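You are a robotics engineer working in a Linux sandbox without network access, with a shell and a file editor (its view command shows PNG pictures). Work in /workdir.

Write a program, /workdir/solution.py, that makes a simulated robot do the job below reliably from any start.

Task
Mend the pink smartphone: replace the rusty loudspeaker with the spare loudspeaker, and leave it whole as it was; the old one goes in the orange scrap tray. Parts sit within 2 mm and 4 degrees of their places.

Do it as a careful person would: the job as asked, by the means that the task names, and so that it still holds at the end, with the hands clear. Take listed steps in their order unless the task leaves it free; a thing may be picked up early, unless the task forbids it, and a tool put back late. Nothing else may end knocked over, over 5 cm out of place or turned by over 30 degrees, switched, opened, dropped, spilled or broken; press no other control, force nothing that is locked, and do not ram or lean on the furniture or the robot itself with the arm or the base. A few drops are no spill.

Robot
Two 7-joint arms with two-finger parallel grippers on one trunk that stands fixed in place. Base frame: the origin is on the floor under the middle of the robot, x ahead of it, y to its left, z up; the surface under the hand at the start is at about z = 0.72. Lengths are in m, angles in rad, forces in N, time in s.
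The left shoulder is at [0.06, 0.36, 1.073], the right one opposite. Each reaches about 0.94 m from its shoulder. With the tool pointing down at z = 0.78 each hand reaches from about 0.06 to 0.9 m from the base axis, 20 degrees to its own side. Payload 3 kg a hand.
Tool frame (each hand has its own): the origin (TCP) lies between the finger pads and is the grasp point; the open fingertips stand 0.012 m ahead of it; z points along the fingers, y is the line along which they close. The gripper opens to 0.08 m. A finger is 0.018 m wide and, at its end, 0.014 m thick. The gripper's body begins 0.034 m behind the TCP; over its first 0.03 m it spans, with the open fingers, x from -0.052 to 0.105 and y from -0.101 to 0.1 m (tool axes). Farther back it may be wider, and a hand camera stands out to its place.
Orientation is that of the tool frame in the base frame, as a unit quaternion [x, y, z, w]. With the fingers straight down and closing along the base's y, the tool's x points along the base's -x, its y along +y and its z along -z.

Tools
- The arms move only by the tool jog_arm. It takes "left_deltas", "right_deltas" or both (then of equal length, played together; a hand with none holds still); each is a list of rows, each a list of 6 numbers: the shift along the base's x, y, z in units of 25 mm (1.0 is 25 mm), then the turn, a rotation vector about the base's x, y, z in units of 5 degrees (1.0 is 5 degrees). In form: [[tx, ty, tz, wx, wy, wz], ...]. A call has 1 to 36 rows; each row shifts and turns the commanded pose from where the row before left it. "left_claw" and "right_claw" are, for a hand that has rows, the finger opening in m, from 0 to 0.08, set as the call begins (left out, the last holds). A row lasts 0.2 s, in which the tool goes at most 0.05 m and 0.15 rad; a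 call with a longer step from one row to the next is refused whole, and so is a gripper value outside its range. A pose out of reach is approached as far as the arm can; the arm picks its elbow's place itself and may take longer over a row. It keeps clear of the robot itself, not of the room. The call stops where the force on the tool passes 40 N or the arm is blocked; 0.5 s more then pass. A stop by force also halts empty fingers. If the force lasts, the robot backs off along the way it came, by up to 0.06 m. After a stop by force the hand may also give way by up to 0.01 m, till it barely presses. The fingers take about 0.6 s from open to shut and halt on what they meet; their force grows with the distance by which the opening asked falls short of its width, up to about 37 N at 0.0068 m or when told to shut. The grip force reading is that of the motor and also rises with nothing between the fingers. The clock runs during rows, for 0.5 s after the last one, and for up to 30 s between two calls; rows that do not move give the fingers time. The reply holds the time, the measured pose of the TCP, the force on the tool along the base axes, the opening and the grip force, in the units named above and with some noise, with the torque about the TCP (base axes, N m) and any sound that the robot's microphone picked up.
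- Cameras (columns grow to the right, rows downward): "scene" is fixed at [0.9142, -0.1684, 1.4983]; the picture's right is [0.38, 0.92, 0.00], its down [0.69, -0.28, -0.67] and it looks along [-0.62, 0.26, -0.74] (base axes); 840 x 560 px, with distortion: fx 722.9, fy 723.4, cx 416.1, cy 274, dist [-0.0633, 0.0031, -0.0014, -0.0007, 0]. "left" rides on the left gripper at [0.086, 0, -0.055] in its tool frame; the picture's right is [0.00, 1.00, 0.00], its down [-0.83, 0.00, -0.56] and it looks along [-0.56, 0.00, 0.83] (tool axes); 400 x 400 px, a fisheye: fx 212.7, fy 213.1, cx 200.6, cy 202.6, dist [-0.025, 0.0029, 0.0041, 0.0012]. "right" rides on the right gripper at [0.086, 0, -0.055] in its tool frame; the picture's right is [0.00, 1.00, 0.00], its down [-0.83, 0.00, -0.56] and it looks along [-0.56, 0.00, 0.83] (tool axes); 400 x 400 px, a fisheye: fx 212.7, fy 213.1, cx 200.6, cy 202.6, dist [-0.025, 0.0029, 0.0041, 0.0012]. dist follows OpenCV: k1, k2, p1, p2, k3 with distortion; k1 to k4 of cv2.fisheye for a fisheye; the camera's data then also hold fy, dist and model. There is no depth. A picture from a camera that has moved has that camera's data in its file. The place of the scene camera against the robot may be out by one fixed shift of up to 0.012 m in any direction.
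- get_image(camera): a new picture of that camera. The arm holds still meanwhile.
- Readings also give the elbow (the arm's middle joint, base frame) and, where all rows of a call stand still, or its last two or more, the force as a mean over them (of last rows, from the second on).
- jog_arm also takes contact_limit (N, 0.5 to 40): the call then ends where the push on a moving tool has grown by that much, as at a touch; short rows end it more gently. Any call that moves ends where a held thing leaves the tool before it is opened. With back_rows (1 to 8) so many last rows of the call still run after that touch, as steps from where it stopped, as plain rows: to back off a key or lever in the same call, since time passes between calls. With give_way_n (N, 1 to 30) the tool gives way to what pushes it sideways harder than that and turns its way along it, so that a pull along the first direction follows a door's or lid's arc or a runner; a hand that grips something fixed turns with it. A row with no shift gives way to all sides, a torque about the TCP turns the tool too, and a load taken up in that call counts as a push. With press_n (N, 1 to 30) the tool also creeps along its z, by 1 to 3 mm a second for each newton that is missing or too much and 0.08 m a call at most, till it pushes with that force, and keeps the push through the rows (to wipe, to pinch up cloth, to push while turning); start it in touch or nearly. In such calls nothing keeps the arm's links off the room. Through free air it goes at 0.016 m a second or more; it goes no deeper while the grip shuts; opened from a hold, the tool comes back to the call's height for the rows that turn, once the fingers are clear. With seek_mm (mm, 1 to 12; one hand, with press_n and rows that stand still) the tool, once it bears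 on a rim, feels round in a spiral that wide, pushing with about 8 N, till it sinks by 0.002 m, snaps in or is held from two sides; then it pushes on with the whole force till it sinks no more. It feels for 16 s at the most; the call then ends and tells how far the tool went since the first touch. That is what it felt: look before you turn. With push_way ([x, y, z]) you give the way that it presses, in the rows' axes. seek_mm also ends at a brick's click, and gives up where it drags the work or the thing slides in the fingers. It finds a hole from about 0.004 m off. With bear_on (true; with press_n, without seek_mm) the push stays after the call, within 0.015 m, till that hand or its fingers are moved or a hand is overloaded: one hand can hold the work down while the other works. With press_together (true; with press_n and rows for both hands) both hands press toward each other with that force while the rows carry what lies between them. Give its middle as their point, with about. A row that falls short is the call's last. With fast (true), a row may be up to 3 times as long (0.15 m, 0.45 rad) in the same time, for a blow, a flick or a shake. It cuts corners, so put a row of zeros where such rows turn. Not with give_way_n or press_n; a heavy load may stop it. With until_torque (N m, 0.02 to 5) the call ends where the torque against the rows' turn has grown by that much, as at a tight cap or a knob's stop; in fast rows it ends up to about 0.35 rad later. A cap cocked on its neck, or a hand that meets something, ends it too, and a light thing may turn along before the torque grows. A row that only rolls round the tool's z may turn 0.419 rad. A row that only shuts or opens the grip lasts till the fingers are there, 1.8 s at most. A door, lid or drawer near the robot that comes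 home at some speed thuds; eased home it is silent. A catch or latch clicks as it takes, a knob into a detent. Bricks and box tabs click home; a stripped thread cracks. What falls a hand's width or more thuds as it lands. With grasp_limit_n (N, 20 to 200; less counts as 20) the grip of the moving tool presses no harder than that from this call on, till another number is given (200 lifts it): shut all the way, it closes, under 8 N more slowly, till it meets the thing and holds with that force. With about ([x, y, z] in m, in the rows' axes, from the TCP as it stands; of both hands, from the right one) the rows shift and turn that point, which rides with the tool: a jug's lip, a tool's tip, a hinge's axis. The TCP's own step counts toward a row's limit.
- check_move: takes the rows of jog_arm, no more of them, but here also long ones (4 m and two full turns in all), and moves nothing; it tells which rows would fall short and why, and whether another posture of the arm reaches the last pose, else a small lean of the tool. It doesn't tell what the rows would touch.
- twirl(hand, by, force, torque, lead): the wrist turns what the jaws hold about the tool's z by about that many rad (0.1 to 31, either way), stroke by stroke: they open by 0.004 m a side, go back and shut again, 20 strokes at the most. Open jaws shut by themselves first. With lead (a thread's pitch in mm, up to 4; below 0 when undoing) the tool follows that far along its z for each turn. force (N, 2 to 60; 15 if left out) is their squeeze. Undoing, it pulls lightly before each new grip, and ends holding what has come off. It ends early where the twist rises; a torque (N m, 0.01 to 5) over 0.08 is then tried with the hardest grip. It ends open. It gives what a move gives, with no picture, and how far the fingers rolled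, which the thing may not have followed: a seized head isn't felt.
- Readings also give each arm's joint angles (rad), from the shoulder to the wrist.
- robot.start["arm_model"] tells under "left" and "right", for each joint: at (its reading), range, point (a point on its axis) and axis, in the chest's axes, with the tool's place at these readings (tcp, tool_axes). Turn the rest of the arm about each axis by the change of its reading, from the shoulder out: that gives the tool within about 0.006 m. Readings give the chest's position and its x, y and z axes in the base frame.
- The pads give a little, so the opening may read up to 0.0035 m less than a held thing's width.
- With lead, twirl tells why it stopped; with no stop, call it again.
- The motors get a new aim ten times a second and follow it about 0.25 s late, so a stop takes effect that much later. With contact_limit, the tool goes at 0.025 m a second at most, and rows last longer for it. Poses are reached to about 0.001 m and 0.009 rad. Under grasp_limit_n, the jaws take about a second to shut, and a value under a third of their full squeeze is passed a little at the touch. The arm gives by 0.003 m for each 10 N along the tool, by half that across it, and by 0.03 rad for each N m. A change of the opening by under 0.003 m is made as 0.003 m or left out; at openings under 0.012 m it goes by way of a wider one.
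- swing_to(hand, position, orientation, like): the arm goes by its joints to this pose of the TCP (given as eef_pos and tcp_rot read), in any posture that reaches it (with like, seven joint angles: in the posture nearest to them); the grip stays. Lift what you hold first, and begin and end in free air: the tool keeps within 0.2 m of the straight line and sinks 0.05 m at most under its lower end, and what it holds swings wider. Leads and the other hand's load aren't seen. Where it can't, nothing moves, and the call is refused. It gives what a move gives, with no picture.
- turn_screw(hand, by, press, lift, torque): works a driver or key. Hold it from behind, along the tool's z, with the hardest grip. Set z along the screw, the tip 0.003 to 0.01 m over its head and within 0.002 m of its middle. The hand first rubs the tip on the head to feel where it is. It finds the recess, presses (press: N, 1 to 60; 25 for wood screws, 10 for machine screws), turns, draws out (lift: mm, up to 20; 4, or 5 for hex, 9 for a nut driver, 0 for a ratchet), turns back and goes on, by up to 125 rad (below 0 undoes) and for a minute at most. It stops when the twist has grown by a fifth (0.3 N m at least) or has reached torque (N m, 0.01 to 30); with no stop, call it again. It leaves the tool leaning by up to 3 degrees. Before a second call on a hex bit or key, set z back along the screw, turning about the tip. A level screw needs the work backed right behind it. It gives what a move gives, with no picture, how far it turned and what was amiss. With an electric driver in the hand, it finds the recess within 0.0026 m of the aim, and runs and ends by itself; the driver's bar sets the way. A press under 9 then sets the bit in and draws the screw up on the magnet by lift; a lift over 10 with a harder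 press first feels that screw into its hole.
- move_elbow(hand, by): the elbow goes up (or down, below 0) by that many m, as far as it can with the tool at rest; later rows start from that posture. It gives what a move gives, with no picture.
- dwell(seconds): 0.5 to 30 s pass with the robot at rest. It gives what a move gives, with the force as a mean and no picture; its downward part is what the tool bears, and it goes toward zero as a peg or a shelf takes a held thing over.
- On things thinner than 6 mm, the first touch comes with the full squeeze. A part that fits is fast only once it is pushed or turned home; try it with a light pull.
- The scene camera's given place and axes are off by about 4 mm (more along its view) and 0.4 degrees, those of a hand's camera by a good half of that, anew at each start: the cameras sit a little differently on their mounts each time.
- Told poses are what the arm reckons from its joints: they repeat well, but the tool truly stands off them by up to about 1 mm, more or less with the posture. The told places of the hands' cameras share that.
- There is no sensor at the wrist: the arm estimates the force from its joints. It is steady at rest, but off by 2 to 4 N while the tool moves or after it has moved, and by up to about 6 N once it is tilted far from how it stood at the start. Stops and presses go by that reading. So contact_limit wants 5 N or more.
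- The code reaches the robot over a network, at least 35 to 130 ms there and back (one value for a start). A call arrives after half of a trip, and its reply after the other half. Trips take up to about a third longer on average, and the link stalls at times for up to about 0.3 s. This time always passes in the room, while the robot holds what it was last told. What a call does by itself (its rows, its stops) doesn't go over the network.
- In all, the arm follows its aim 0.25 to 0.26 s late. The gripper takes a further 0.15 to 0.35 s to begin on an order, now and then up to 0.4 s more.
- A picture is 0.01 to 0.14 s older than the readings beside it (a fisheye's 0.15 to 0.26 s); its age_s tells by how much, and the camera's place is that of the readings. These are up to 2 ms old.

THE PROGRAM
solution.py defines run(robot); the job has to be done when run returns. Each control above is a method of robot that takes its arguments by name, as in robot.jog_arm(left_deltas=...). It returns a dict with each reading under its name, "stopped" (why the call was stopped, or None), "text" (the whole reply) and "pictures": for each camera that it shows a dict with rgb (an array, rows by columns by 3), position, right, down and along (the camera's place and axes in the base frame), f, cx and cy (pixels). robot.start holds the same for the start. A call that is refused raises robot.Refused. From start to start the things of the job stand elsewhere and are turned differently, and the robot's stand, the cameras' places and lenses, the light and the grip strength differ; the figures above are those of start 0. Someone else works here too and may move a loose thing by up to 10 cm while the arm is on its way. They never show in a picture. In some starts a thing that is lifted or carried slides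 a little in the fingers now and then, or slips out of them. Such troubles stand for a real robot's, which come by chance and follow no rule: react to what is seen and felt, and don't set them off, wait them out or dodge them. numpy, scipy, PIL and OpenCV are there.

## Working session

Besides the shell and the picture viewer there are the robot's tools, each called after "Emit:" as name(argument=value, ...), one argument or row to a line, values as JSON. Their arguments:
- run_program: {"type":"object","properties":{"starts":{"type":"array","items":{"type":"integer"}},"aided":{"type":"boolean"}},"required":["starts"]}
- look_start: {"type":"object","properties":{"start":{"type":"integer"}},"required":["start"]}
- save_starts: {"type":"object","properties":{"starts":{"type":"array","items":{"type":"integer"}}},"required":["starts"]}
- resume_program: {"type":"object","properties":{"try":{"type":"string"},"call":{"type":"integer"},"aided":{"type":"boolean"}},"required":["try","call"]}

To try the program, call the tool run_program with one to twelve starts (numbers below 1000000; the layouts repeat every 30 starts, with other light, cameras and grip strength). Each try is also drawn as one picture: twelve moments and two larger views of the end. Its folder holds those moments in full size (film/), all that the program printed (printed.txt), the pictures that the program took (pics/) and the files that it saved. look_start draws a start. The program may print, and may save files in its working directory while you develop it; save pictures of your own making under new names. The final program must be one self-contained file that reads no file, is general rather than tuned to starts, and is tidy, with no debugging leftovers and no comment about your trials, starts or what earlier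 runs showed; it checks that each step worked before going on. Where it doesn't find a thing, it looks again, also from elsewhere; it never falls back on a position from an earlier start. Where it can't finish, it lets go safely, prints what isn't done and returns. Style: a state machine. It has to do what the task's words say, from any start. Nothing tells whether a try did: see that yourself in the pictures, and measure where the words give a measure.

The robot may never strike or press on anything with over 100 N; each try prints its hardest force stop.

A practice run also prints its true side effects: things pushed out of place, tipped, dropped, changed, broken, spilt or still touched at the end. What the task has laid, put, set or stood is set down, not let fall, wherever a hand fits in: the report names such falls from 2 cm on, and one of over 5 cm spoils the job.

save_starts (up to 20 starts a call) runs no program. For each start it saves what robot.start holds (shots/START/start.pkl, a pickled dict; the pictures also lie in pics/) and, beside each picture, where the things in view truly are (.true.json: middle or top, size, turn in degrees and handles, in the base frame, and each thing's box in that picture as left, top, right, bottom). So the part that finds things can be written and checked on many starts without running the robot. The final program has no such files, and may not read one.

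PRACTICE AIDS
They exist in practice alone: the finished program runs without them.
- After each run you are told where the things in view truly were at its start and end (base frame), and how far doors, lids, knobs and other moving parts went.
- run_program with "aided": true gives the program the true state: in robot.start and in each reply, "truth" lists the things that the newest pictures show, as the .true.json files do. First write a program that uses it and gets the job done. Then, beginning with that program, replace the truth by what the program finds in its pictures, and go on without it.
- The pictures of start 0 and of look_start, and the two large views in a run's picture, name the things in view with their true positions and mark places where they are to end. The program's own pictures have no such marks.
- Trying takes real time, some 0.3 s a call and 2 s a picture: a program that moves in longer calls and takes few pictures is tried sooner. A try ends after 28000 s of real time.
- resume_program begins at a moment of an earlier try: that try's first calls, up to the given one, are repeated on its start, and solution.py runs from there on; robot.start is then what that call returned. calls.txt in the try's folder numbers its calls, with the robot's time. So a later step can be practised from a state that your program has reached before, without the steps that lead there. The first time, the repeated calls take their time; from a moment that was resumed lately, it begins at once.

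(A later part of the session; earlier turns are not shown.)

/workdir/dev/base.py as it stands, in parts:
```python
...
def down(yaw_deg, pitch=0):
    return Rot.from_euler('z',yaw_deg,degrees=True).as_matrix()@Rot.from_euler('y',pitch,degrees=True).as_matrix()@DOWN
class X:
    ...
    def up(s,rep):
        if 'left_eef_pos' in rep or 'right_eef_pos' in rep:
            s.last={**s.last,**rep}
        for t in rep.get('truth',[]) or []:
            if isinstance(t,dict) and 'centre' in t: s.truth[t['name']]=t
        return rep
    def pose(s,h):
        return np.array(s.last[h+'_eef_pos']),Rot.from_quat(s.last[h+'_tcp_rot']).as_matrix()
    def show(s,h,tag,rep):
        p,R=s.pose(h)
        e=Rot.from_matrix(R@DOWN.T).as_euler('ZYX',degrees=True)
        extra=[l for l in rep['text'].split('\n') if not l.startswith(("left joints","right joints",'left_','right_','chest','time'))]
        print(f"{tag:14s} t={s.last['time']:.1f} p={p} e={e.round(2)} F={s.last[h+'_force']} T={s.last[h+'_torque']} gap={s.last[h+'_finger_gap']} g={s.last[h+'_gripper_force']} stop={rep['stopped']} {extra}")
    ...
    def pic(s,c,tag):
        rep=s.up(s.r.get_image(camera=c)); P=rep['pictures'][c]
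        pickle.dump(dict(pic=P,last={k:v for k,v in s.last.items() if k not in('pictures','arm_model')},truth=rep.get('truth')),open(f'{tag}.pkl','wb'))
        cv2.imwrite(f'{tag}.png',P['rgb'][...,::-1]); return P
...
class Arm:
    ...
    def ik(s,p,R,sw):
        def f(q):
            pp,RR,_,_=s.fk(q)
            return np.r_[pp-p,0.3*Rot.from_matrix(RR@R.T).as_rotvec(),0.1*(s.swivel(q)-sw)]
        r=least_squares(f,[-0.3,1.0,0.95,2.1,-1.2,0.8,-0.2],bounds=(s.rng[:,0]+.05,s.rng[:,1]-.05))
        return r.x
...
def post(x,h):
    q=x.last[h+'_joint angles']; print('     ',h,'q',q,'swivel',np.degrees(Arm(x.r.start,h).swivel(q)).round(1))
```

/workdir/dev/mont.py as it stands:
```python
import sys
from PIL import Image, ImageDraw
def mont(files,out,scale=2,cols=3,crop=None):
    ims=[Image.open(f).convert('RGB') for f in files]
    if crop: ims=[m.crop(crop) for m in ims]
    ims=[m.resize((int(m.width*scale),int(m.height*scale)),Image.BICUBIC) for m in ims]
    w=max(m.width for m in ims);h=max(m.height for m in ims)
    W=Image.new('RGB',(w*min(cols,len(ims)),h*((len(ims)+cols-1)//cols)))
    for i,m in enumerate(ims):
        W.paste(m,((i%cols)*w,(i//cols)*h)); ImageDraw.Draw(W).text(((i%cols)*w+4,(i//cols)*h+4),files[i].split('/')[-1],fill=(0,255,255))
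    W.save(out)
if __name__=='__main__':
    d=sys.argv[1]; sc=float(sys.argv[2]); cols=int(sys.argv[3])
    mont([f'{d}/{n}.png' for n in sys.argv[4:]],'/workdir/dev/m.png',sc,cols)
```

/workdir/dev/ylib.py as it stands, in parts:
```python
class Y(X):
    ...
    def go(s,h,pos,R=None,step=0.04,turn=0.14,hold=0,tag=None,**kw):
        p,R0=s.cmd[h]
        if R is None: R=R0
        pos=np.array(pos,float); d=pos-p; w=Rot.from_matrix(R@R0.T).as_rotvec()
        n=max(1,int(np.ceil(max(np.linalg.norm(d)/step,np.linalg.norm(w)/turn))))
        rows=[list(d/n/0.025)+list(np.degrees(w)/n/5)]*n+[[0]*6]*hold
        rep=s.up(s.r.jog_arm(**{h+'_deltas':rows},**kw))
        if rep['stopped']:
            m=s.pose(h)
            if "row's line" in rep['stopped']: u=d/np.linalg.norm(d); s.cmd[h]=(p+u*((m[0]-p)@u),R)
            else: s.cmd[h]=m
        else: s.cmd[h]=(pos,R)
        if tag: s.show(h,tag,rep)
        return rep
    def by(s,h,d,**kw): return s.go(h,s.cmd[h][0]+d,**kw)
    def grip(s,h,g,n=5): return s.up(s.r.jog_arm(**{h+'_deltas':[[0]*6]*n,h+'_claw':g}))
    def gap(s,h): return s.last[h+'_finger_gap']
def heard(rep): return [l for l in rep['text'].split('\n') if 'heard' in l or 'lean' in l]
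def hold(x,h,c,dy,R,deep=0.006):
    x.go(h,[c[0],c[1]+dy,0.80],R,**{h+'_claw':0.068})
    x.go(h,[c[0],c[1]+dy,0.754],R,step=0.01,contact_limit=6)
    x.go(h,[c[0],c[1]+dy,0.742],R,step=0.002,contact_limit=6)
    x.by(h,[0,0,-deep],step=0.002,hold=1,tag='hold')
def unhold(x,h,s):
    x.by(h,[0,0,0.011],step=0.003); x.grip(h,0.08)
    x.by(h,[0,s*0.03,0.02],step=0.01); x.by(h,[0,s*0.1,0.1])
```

View /workdir/dev/m.png

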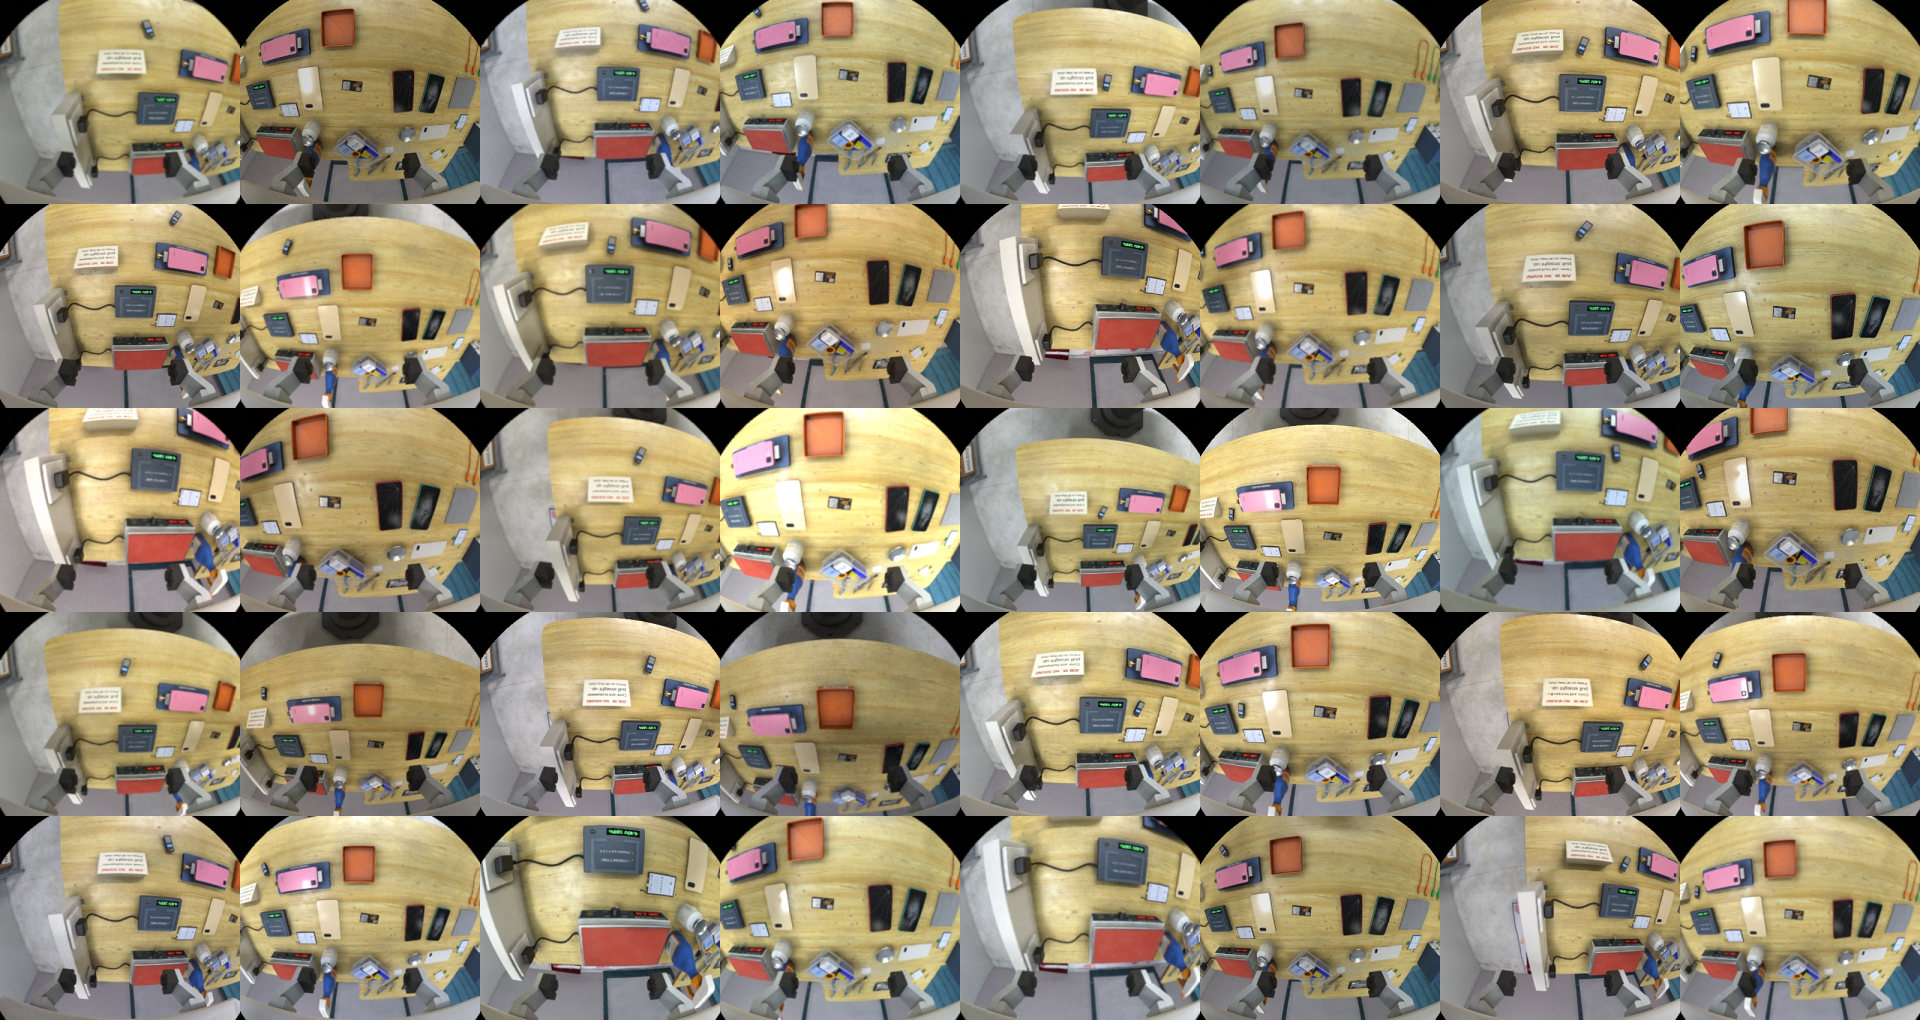

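```bash
cd /workdir; cat > dev/e8.py <<'E'
def mm(v): return (np.array(v)*1e3).round(1)
def Rz(a): return Rot.from_euler('z',a,degrees=True).as_matrix()
def sw(x,h,p,R):
    a=Arm(x.r.start,h); q=a.ik(np.array(p),R,np.radians(45))
    x.up(x.r.swing_to(hand=h,position=list(map(float,p)),orientation=list(Rot.from_matrix(R).as_quat()),like=list(q))); x.cmd[h]=(np.array(p,float),R)
def park(x,h):
    s=1 if h=='left' else -1
    x.go(h,np.r_[x.cmd[h][0][:2],max(0.9,x.cmd[h][0][2])])
    sw(x,h,[0.38,s*0.48,1.0],down(0))
def take(x,h,p,R,op):
    x.grip(h,op); x.go(h,p+[0,0,0.006],R,step=0.01); x.go(h,p,R,step=0.003)
    rep=x.grip(h,0.0,6); g=x.gap(h); p1=x.pose(h)[0]; f0=x.last[h+'_force'][2]; out=[]; hh=heard(rep)
    for i in range(12):
        if hh: break
        rep=x.by(h,[0,0,0.002],step=0.002); out.append((round(f0-x.last[h+'_force'][2]),float(mm(x.pose(h)[0]-p1)[2]),rep['stopped'])); hh=heard(rep)
    print('  take gap',g,x.last[h+'_gripper_force'],'at',mm(p1-p),out,hh,'gap',x.gap(h))
    if not hh: raise SystemExit
    x.cmd[h]=x.pose(h); x.go(h,p+[0,0,0.012],R,step=0.004,hold=1)
def push(x,h,p,R):
    rep=x.go(h,p+[0,0,-0.004],R,step=0.002,contact_limit=5); t=mm(x.pose(h)[0]-p)
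    out=[]; ok=bool(heard(rep))
    for i in range(9):
        if ok: break
        rep=x.by(h,[0,0,-0.0015]); f=np.array(x.last[h+'_force']); out.append((round(f[2]),float(mm(x.pose(h)[0]-p)[2]),rep['stopped']))
        ok=bool(heard(rep))
        if f[2]>32: break
    print('push touch',t,out,heard(rep),'end',mm(x.pose(h)[0]-p),x.last[h+'_force'])
    x.go(h,np.r_[x.cmd[h][0][:2],x.pose(h)[0][2]-0.0005],hold=1)
def views(x,h,p,yaw,tag,z=0.797):
    R=down(yaw); f=-R[:,0]
    x.go(h,[p[0],p[1],0.85],R,**{h+'_claw':0.08})
    x.go(h,np.r_[(p+0.07*f)[:2],z],R,hold=1); x.pic(h,tag+'_a')
    x.go(h,np.r_[p[:2],z],R,hold=1); x.pic(h,tag+'_b')
def spk(x,name):
    t=x.truth[name]; return np.array(t['centre']),t['yaw']+180
def run(robot):
    import sys; sys.stdout=open('log.txt','w',buffering=1)
    x=Y(robot)
    for h in('left','right'): park(x,h)
    for h,s in(('right',-1),('left',1)):
        sw(x,h,[0.49,s*0.12,0.97],down(0,10)); x.pic(h,h+'_survey')
        c=np.array(x.truth['pink back cover']['centre']); print(c)
        for k,(yaw,d,z) in enumerate(((90*s,0,0.83),(0,0,0.83),(-90*s,0,0.83),(-90*s,0.09,0.81))):
            R=down(yaw); x.go(h,np.r_[(c-d*R[:,0])[:2],z],R,hold=1); x.pic(h,f'{h}_cal{k}'); post(x,h)
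        if h=='right': park(x,h)
    RL=down(-90,-20); RR=down(90,-20)
    x.by('left',[0,0,0.08])
    for h,s,R in(('left',1,RL),('right',-1,RR)): sw(x,h,[c[0],c[1]+s*0.18,0.9],R)
    x.go('right',[c[0],c[1]-0.068,0.80],RR,hold=1); x.pic('right','prehold_r')
    hold(x,'right',c,-0.068,RR,0.007)
    x.go('left',[c[0],c[1]+0.03,0.80],RL); x.go('left',[c[0],c[1]+0.002,0.79],RL,hold=1); x.pic('left','pregrip')
    pc=np.array([c[0],c[1]+0.002,0.7685])
    take(x,'left',pc,RL,0.075); x.pic('left','cover_hover1')
    unhold(x,'right',-1)
    x.go('left',pc+[0,0.33,0.012],step=0.02)
    x.by('left',[0,0,-0.06],step=0.004,contact_limit=5); x.show('left','laid',dict(text='',stopped=None))
    x.grip('left',0.08); x.by('left',[0,0,0.06],hold=1); x.pic('left','laid')
    x.go('left',[c[0],c[1]+0.042,0.80],RL,hold=1); x.pic('left','prehold_l')
    x.go('left',[c[0],c[1]+0.2,0.88],RL)
    views(x,'right',c+[0,-0.051,0],90,'open')
    x.go('right',[c[0],c[1]-0.10,0.82])
    hold(x,'left',c,0.042,RL)
    R=down(90); ps=np.array([c[0],c[1]-0.051,0.7685])
    x.go('right',[c[0],c[1]-0.051,0.79],R)
    take(x,'right',ps,R,0.06); x.pic('right','old_hover')
    unhold(x,'left',1); park(x,'left')
    t=np.array(x.truth['orange scrap tray'].get('centre'))
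    x.go('right',[t[0],t[1],0.780],step=0.02,hold=1); x.pic('right','tray_hover')
    x.go('right',[t[0],t[1],0.73],step=0.004,contact_limit=5); x.show('right','in tray',dict(text='',stopped=None))
    x.grip('right',0.057); x.by('right',[0,0,0.06],step=0.01)
    views(x,'right',t,90,'tray')
    p,yaw=spk(x,'spare loudspeaker'); views(x,'right',p,yaw,'spare'); p,yaw=spk(x,'spare loudspeaker')
    x.go('right',np.r_[p[:2],0.755],down(yaw),step=0.01,right_claw=0.062); x.go('right',np.r_[p[:2],0.742],step=0.004,hold=1); x.grip('right',0.0,6); x.show('right','spare',dict(text='',stopped=None))
    x.go('right',np.r_[p[:2],0.780],step=0.01,hold=1); x.pic('right','spare_up')
    x.go('right',ps+[0,0,0.012],R,step=0.02,hold=1); x.pic('right','spare_hover')
    push(x,'right',ps,R); x.grip('right',0.06); x.by('right',[0,0,0.03],step=0.01)
    views(x,'right',c+[0,-0.051,0],90,'fitted'); park(x,'right')
    sw(x,'left',[c[0],c[1]+0.3,0.9],down(-90)); x.pic('left','cover_far')
    p=np.array(x.truth['pink back cover']['centre']); views(x,'left',p,-90,'cover'); t=x.truth['pink back cover']; p=np.array(t['centre']); print(t)
    Q=Rz(t['yaw']+90); g=p+Q@[0,0.002,0]; g[2]=0.7685-0.034
    x.go('left',g+[0,0,0.015],Q@RL,step=0.01); x.go('left',g,step=0.004,hold=1); x.grip('left',0.0,6); x.show('left','cover',dict(text='',stopped=None))
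    x.by('left',[0,0,0.046],step=0.01,hold=1); x.pic('left','cover_up')
    x.go('left',pc+[0,0,0.012],RL,step=0.02,hold=1); x.pic('left','cover_hover2')
    push(x,'left',pc,RL); x.grip('left',0.075); x.by('left',[0,0,0.04],step=0.01)
    views(x,'left',c,-90,'done',0.82); x.by('left',[0,0,0.1])
E
(cat dev/base.py dev/ylib.py; cat dev/e8.py) > solution.py
```

```text
(no output)
```

Emit:
run_program(
  starts=[0,9],
  aided=true,
)

```text
start 0: the program ran to its end; ended at 128 s after 86 calls; force stops 1, the hardest at 40 N; side effects: sp holder is still touched; picture: runs/013_start0/film.png
truly, at the start (base frame, m): spare loudspeaker middle [0.415, -0.225, 0.731], turned -69.0 degrees; pink back cover middle [0.5, -0.03, 0.758], turned -90.0 degrees; orange scrap tray top [0.47, 0.15, 0.724], turned -90.0 degrees; battery charger plug middle [0.66, -0.408, 0.805], turned -180.0 degrees; repair ticket middle [0.512, -0.295, 0.748], turned -90.0 degrees; charge key middle [0.616, -0.225, 0.742], slid to -0.0 (shut 0.0, open 0.002); battery charger cord middle [0.672, -0.336, 0.732]; black circuit board middle [0.65, 0.185, 0.721], turned 82.0 degrees; battery charger middle [0.655, -0.18, 0.732], turned -90.0 degrees; loudspeaker rest middle [0.415, -0.225, 0.724], turned -69.0 degrees; alcohol pump dish middle [0.8, 0.035, 0.805], slid to -0.0 (shut 0.0, open 0.004); red phone middle [0.665, 0.35, 0.724], turned 98.0 degrees; orange scrap tray middle [0.47, 0.15, 0.732], turned -90.0 degrees; gold glass back middle [0.655, 0.05, 0.728], turned -180.0 degrees; gold phone middle [0.655, 0.05, 0.723], turned -180.0 degrees; wipes box middle [0.848, 0.195, 0.761], turned 133.0 degrees
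truly, at the end (base frame, m): spare loudspeaker middle [0.415, -0.225, 0.731], turned -69.0 degrees; pink back cover middle [0.5, 0.3, 0.724], turned -90.0 degrees; rusty loudspeaker middle [0.5, -0.08, 0.757], turned -90.0 degrees; orange scrap tray top [0.47, 0.15, 0.724], turned -90.0 degrees; phone holder middle [0.5, -0.03, 0.74], turned -90.0 degrees; orange scrap tray middle [0.47, 0.15, 0.732], turned -90.0 degrees; gold phone middle [0.655, 0.05, 0.723], turned -180.0 degrees; gold glass back middle [0.655, 0.05, 0.728], turned -180.0 degrees; loudspeaker rest middle [0.415, -0.225, 0.724], turned -69.0 degrees; charge key middle [0.616, -0.225, 0.742], slid to -0.0 (shut 0.0, open 0.002); battery charger middle [0.655, -0.18, 0.732], turned -90.0 degrees; repair ticket middle [0.512, -0.295, 0.748], turned -90.0 degrees; black circuit board middle [0.65, 0.185, 0.721], turned 82.0 degrees; flat phone battery middle [0.73, -0.057, 0.722], turned 90.0 degrees; flat phone battery lead middle [0.751, -0.108, 0.723], turned to -0.1 degrees (shut -10.0, open 170.0); alcohol dispenser middle [0.8, 0.035, 0.759], turned -90.0 degrees
truly, parts that move: charge key slides from 0 (shut) to 2 (open) mm: -0 at the start, -0 to -0 on the way, -0 at the end; alcohol pump dish slides from 0 (shut) to 4 (open) mm: -0 at the start, -0 to -0 on the way, -0 at the end; heat dial turns from 0 (shut) to 270 (open) degrees: 0 at the start, 0 to 0 on the way, 0 at the end; flat phone battery lead turns from -10 (shut) to 170 (open) degrees: -0.1 at the start, -0.1 to -0.1 on the way, -0.1 at the end; hot plate power key slides from 0 (shut) to 2 (open) mm: -0 at the start, -0 to -0 on the way, -0 at the end

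start 9: the program ran to its end; ended at 233 s after 162 calls; force stops 0; side effects: none; picture: runs/013_start9/film.png
truly, at the start (base frame, m): spare loudspeaker middle [0.459, -0.216, 0.731], turned -110.0 degrees; pink back cover middle [0.55, -0.03, 0.758], turned -90.0 degrees; orange scrap tray top [0.52, 0.15, 0.724], turned -90.0 degrees; black circuit board middle [0.7, 0.185, 0.721], turned 82.0 degrees; battery charger plug middle [0.71, -0.408, 0.805], turned -180.0 degrees; repair ticket middle [0.562, -0.295, 0.748], turned -90.0 degrees; gold glass back middle [0.705, 0.05, 0.728], turned -180.0 degrees; orange scrap tray middle [0.52, 0.15, 0.732], turned -90.0 degrees; gold phone middle [0.705, 0.05, 0.723], turned -180.0 degrees; alcohol pump dish middle [0.85, 0.035, 0.805], slid to -0.0 (shut 0.0, open 0.004); red phone middle [0.715, 0.35, 0.724], turned 98.0 degrees; charge key middle [0.666, -0.225, 0.742], slid to -0.0 (shut 0.0, open 0.002); wipes box middle [0.898, 0.195, 0.761], turned 133.0 degrees; alcohol dispenser middle [0.85, 0.035, 0.759], turned -90.0 degrees; loudspeaker rest middle [0.459, -0.216, 0.724], turned -110.0 degrees; black port tester middle [0.898, 0.195, 0.736], turned 136.0 degrees
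truly, at the end (base frame, m): pink back cover middle [0.55, -0.03, 0.758], turned -90.0 degrees; rusty loudspeaker middle [0.521, 0.151, 0.727], turned -90.0 degrees; orange scrap tray top [0.52, 0.15, 0.724], turned -90.0 degrees; phone holder middle [0.55, -0.03, 0.74], turned -89.0 degrees; gold glass back middle [0.705, 0.05, 0.728], turned -180.0 degrees; gold phone middle [0.705, 0.05, 0.723], turned -180.0 degrees; orange scrap tray middle [0.52, 0.15, 0.732], turned -90.0 degrees; loudspeaker rest middle [0.459, -0.216, 0.724], turned -110.0 degrees; battery charger middle [0.705, -0.18, 0.732], turned -90.0 degrees; charge key middle [0.666, -0.225, 0.742], slid to -0.0 (shut 0.0, open 0.002); flat phone battery middle [0.78, -0.057, 0.722], turned 90.0 degrees; repair ticket middle [0.562, -0.295, 0.748], turned -90.0 degrees; black circuit board middle [0.7, 0.185, 0.721], turned 82.0 degrees; alcohol pump dish middle [0.85, 0.035, 0.805], slid to -0.0 (shut 0.0, open 0.004); flat phone battery lead middle [0.801, -0.108, 0.723], turned to -0.1 degrees (shut -10.0, open 170.0); alcohol dispenser middle [0.85, 0.035, 0.759], turned -90.0 degrees
truly, parts that move: alcohol pump dish slides from 0 (shut) to 4 (open) mm: -0 at the start, -0 to -0 on the way, -0 at the end; charge key slides from 0 (shut) to 2 (open) mm: -0 at the start, -0 to -0 on the way, -0 at the end; hot plate power key slides from 0 (shut) to 2 (open) mm: -0 at the start, -0 to -0 on the way, -0 at the end; heat dial turns from 0 (shut) to 270 (open) degrees: 0 at the start, 0 to 0 on the way, 0 at the end; flat phone battery lead turns from -10 (shut) to 170 (open) degrees: -0.1 at the start, -0.1 to -0.1 on the way, -0.1 at the end
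```

```bash
cd /workdir; cat runs/013_start0/log.txt | cut -c1-700; echo; cat runs/013_start9/log.txt | grep -v ' q ' | cut -c1-500; tail -25 runs/013_start0/calls.txt | tr '\n' ';'
```

```text
[ 0.5   -0.03   0.758]
      right q [0.913, 0.421, -0.255, 2.217, 0.211, 0.524, 2.066] swivel -5.9
      right q [0.658, 0.407, -0.014, 2.22, 0.005, 0.515, 0.641] swivel -0.3
      right q [0.351, 0.426, 0.279, 2.215, -0.237, 0.529, -0.759] swivel 6.5
      right q [0.494, 0.597, 0.269, 1.979, -0.278, 0.6, -0.621] swivel 8.6
[ 0.5   -0.03   0.758]
      left q [1.105, 0.525, -0.375, 2.068, 0.339, 0.604, 2.068] swivel -10.6
      left q [0.857, 0.494, -0.129, 2.072, 0.112, 0.588, 0.651] swivel -3.5
      left q [0.571, 0.496, 0.154, 2.072, -0.131, 0.586, -0.756] swivel 4.2
      left q [0.681, 0.684, 0.157, 1.799, -0.159, 0.675, -0.641] swivel 5.7
hold           t=61.7 p=[ 0.4999 -0.0979  0.7486] e=[ 89.92 -20.03   0.01] F=[-3.8, -1.0, 17.1] T=[-0.19, -0.06, -0.1] gap=0.0682 g=0.4 stop=None []
  take gap 0.0595 37.1 at [-0.2 -0.  -0.1] [(6, 0.0, None), (12, 0.0, None), (0, 2.1, 'stopped in row 2 (right hand): the force on the tool passed its limit at 40 N (the readings are from after the stop); the commanded pose is now the measured one')] ['heard: pop'] gap 0.0595
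laid           t=88.6 p=[0.4999 0.3023 0.7347] e=[-89.99 -19.96  -0.08] F=[-0.3, 0.0, -1.9] T=[-0.13, 0.01, 0.06] gap=0.0595 g=36.8 stop=None ['']
hold           t=108.6 p=[0.5001 0.0117 0.7486] e=[-90.07 -20.11  -0.07] F=[-0.8, 1.9, 12.0] T=[-0.16, 0.13, 0.16] gap=0.0682 g=0.3 stop=None ['stops so far: 1, the hardest at 40 N']
  take gap 0.0 28.6 at [-0.2 -0.7  6.4] [(0, 2.5, None), (1, 4.3, None), (-1, 5.9, None), (1, 8.1, None), (-1, 10.1, None), (0, 12.6, None), (1, 14.4, None), (1, 16.3, None), (0, 19.1, None), (0, 20.2, None), (-1, 22.1, None), (-1, 23.7, None)] [] gap 0.0

[ 0.55  -0.03   0.758]
[ 0.55  -0.03   0.758]
hold           t=63.5 p=[ 0.5503 -0.098   0.748 ] e=[ 90.04 -19.95   0.24] F=[-1.4, -4.0, 20.3] T=[-0.09, 0.53, 0.11] gap=0.0683 g=0.5 stop=None []
  take gap 0.0592 43.6 at [-0.3 -0.2  0.3] [(4, 0.0, None), (9, 0.0, None), (14, 0.0, None), (18, 0.0, None), (3, 10.0, None)] ['heard: pop'] gap 0.0592
laid           t=93.0 p=[0.5499 0.302  0.7446] e=[-89.86 -20.03  -0.35] F=[-1.8, 1.8, -0.7] T=[-0.13, -0.15, 0.12] gap=0.0592 g=43.9 stop=None ['']
hold           t=114.4 p=[0.5506 0.0116 0.7484] e=[-89.92 -20.03  -0.01] F=[-3.4, 1.4, 15.4] T=[0.34, -0.03, 0.26] gap=0.0679 g=0.0 stop=None []
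  take gap 0.0488 44.4 at [-1.   0.1  1.1] [(2, 0.0, None), (8, 0.0, None), (0, 5.6, None)] ['heard: pop'] gap 0.0488
in tray        t=144.5 p=[0.5207 0.1492 0.7393] e=[90.16 -0.16 -0.16] F=[0.4, -0.6, 1.6] T=[0.05, 0.11, -0.02] gap=0.0488 g=43.9 stop=None ['']
spare          t=164.4 p=[ 0.4592 -0.2177  0.7422] e=[70.05  0.    0.  ] F=[0.5, -1.6, 1.2] T=[0.07, 0.13, 0.04] gap=0.0488 g=43.6 stop=None ['']
push touch [ 0.1 -1.6  0.4] [(4, 0.4, None), (10, 0.4, None), (12, 0.3, None), (17, 0.3, None), (20, 0.3, None), (24, 0.2, None), (26, 0.2, None), (31, 0.1, None), (33, 0.1, None)] [] end [ 0.4 -1.1  0.1] [-6.1, -6.7, 33.4]
{'name': 'pink back cover', 'centre': [0.55, 0.3, 0.724], 'size': [0.132, 0.06, 0.007], 'yaw': -90.0, 'tilt': 0, 'foot_top_z': [0.72, 0.727]}
cover          t=207.8 p=[0.55   0.3022 0.7346] e=[-89.92 -19.87  -0.01] F=[-1.2, 0.8, -0.8] T=[-0.01, -0.11, 0.22] gap=0.0593 g=44.0 stop=None ['']
push touch [0.  0.1 1.5] [(5, 1.5, None), (9, 1.3, None), (12, 1.2, None), (16, 1.2, None), (18, 1.1, None), (20, 1.1, None), (25, 1.0, None), (27, 1.0, None), (29, -0.1, None)] ['heard: snap, snap'] end [ 0.1 -0.2 -0.1] [-5.1, 7.8, 29.1]
62 98.9 s get_image;63 100.2 s jog_arm;64 100.2 s get_image;65 101.2 s jog_arm;66 102.8 s jog_arm;67 105.2 s jog_arm;68 107.0 s jog_arm;69 108.6 s jog_arm;70 109.6 s jog_arm;71 111.5 s jog_arm;72 112.5 s jog_arm;73 113.6 s jog_arm;74 116.2 s jog_arm;75 117.2 s jog_arm;76 118.1 s jog_arm;77 119.1 s jog_arm;78 120.0 s jog_arm;79 121.0 s jog_arm;80 121.9 s jog_arm;81 122.9 s jog_arm;82 123.8 s jog_arm;83 124.8 s jog_arm;84 125.8 s jog_arm;85 126.7 s jog_arm;86 127.7 s jog_arm;
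```

```bash
cd /workdir; python3 dev/mont.py runs/013_start9 0.98 5 left_survey left_cal0 left_cal1 left_cal3 right_cal2 prehold_r pregrip cover_hover1 laid prehold_l open_a open_b old_hover tray_hover tray_a spare_a spare_b spare_up spare_hover cover_b
```

```text
(no output)
```

View /workdir/dev/m.png

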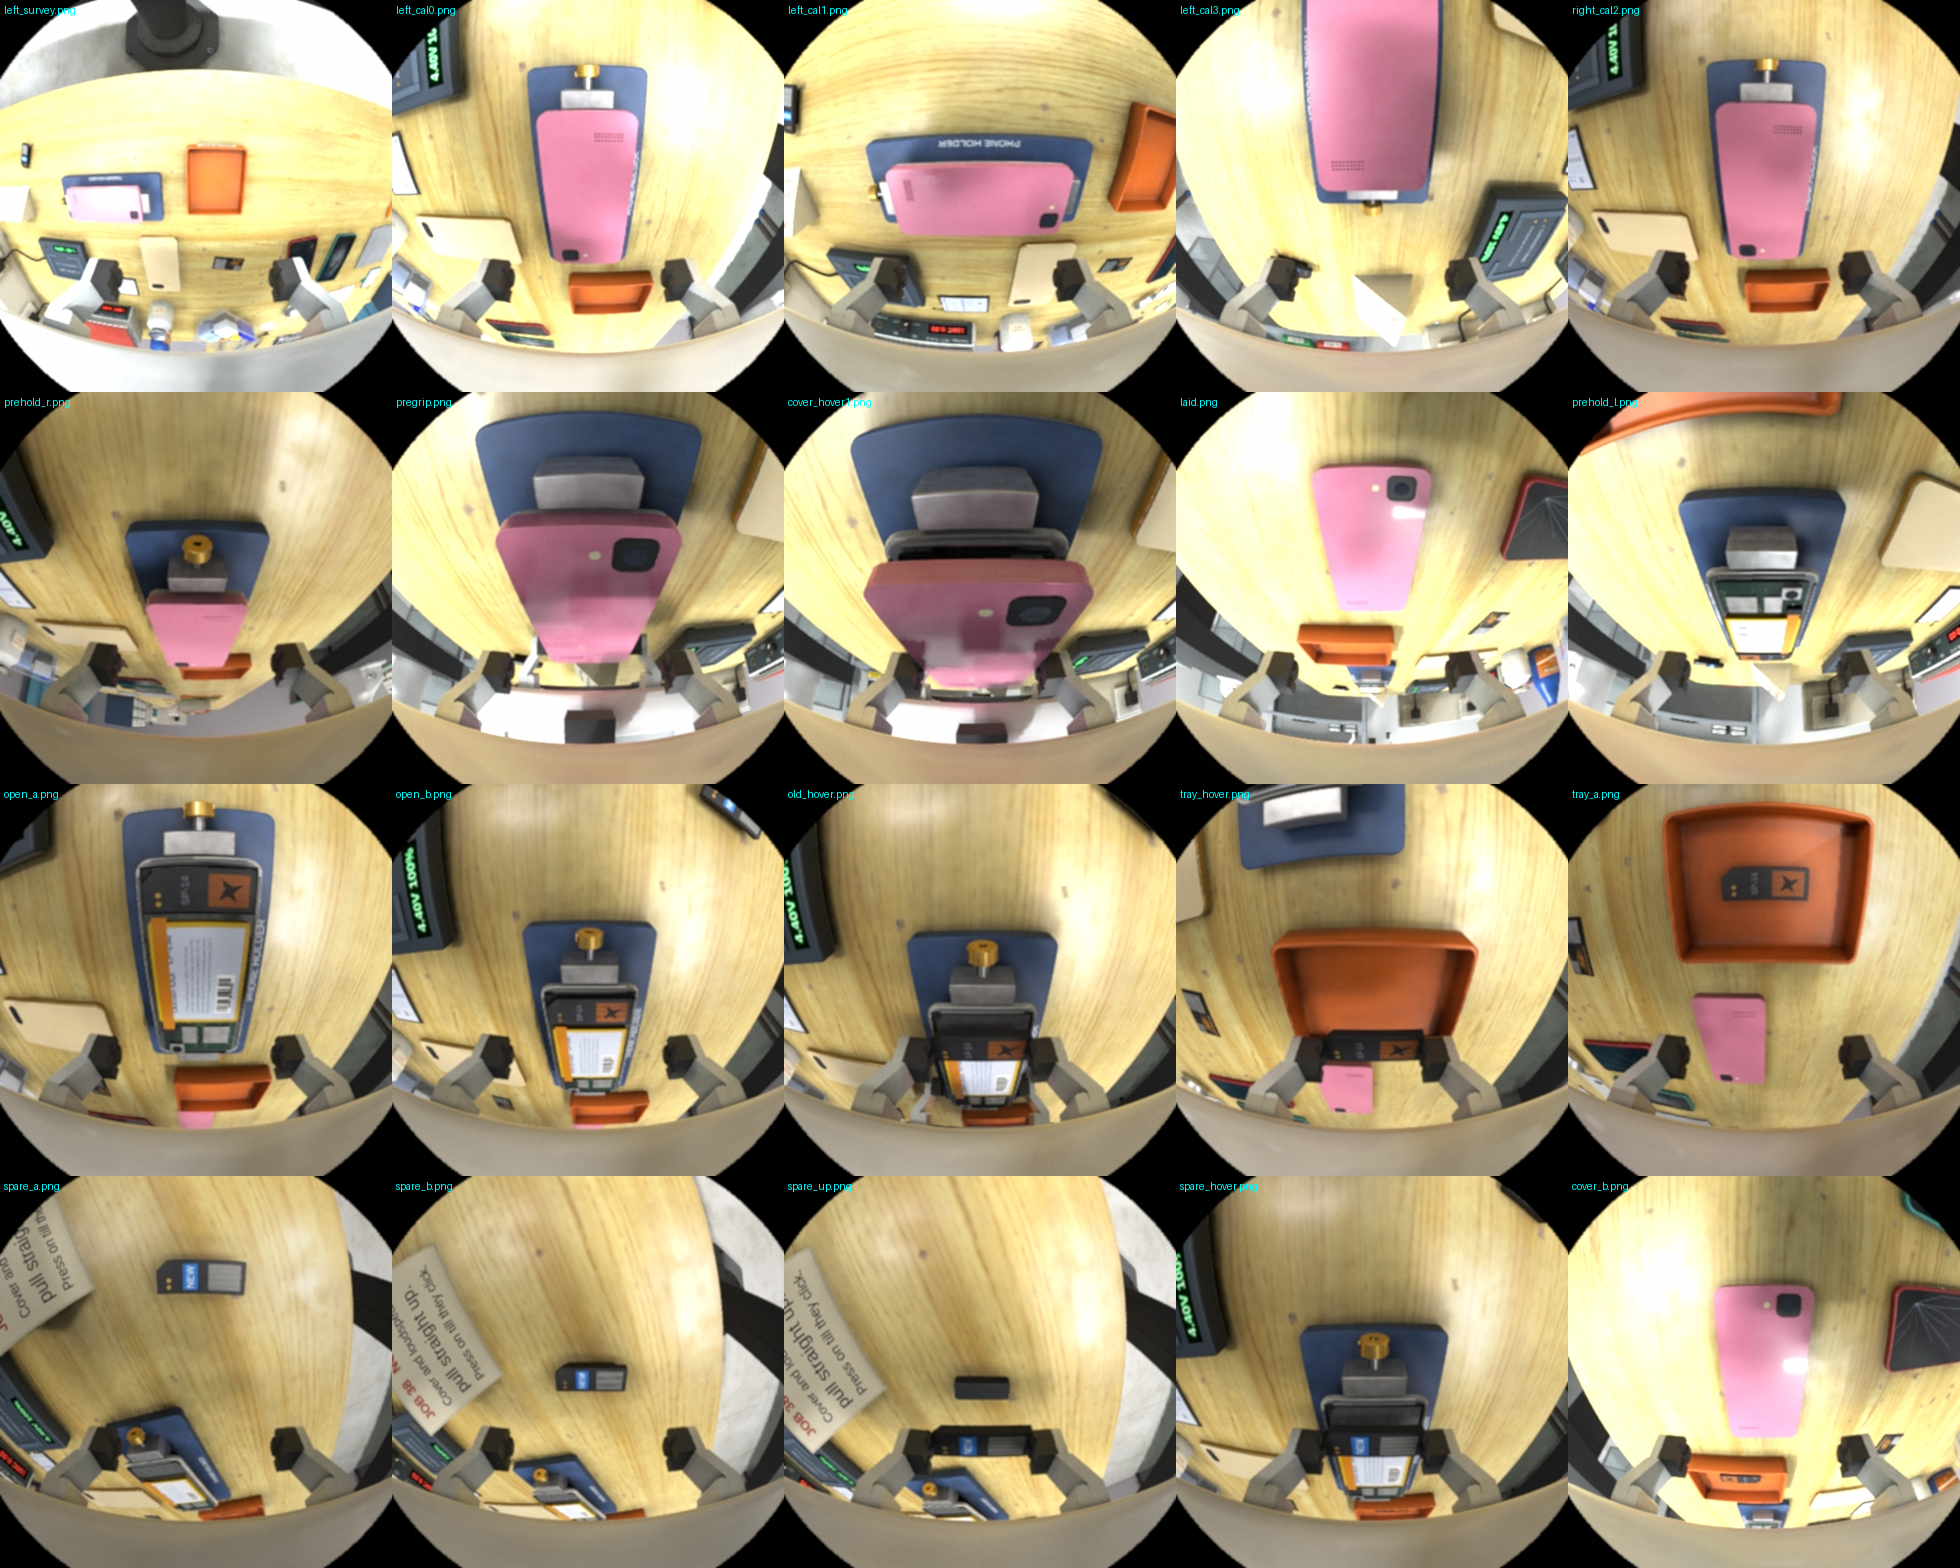

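```bash
cd /workdir; python3 - <<'E'
s=open('dev/ylib.py').read()
s=s.replace("            else: s.cmd[h]=m\n","            else: s.cmd={k:s.pose(k) for k in s.cmd}\n")
open('dev/ylib.py','w').write(s)
s=open('dev/e8.py').read()
s=s.replace("""    x.go(h,np.r_[x.cmd[h][0][:2],x.pose(h)[0][2]-0.0005],hold=1)
""","""    x.go(h,np.r_[x.cmd[h][0][:2],x.pose(h)[0][2]-0.0005],hold=1)
    return ok
def finger(x,h,p,R):
    x.go(h,p+[0,0,0.012],R,step=0.01); x.grip(h,0.0); print('  fingertip',x.gap(h)); push(x,h,p+[0,0,0.003],R); x.by(h,[0,0,0.02],step=0.01)
""")
s=s.replace("    push(x,'right',ps,R); x.grip('right',0.06); x.by('right',[0,0,0.03],step=0.01)\n",
"""    x.go('right',ps+[0,0,-0.004],R,step=0.002,contact_limit=6); x.show('right','touch',dict(text='',stopped=None)); x.grip('right',0.06); x.by('right',[0,0,0.03],step=0.01)
    views(x,'right',c+[0,-0.051,0],90,'loose'); finger(x,'right',ps,R)
""")
s=s.replace("    push(x,'left',pc,RL); x.grip('left',0.075); x.by('left',[0,0,0.04],step=0.01)\n",
"""    x.go('left',pc+[0,0,-0.004],RL,step=0.002,contact_limit=6); x.show('left','touch',dict(text='',stopped=None)); x.grip('left',0.075); x.by('left',[0,0,0.04],step=0.01)
    finger(x,'left',pc+[0,-0.002,0.001],down(-90))
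""")
s=s.replace("x.by('left',[0,0,-0.06],step=0.004,contact_limit=5)","x.by('left',[0,0,-0.035],step=0.01); x.by('left',[0,0,-0.014],step=0.004,contact_limit=7)")
s=s.replace("; post(x,h)\n        if h","\n        if h")
open('dev/e8.py','w').write(s)
E
(cat dev/base.py dev/ylib.py; cat dev/e8.py) > solution.py
```

```text
(no output)
```

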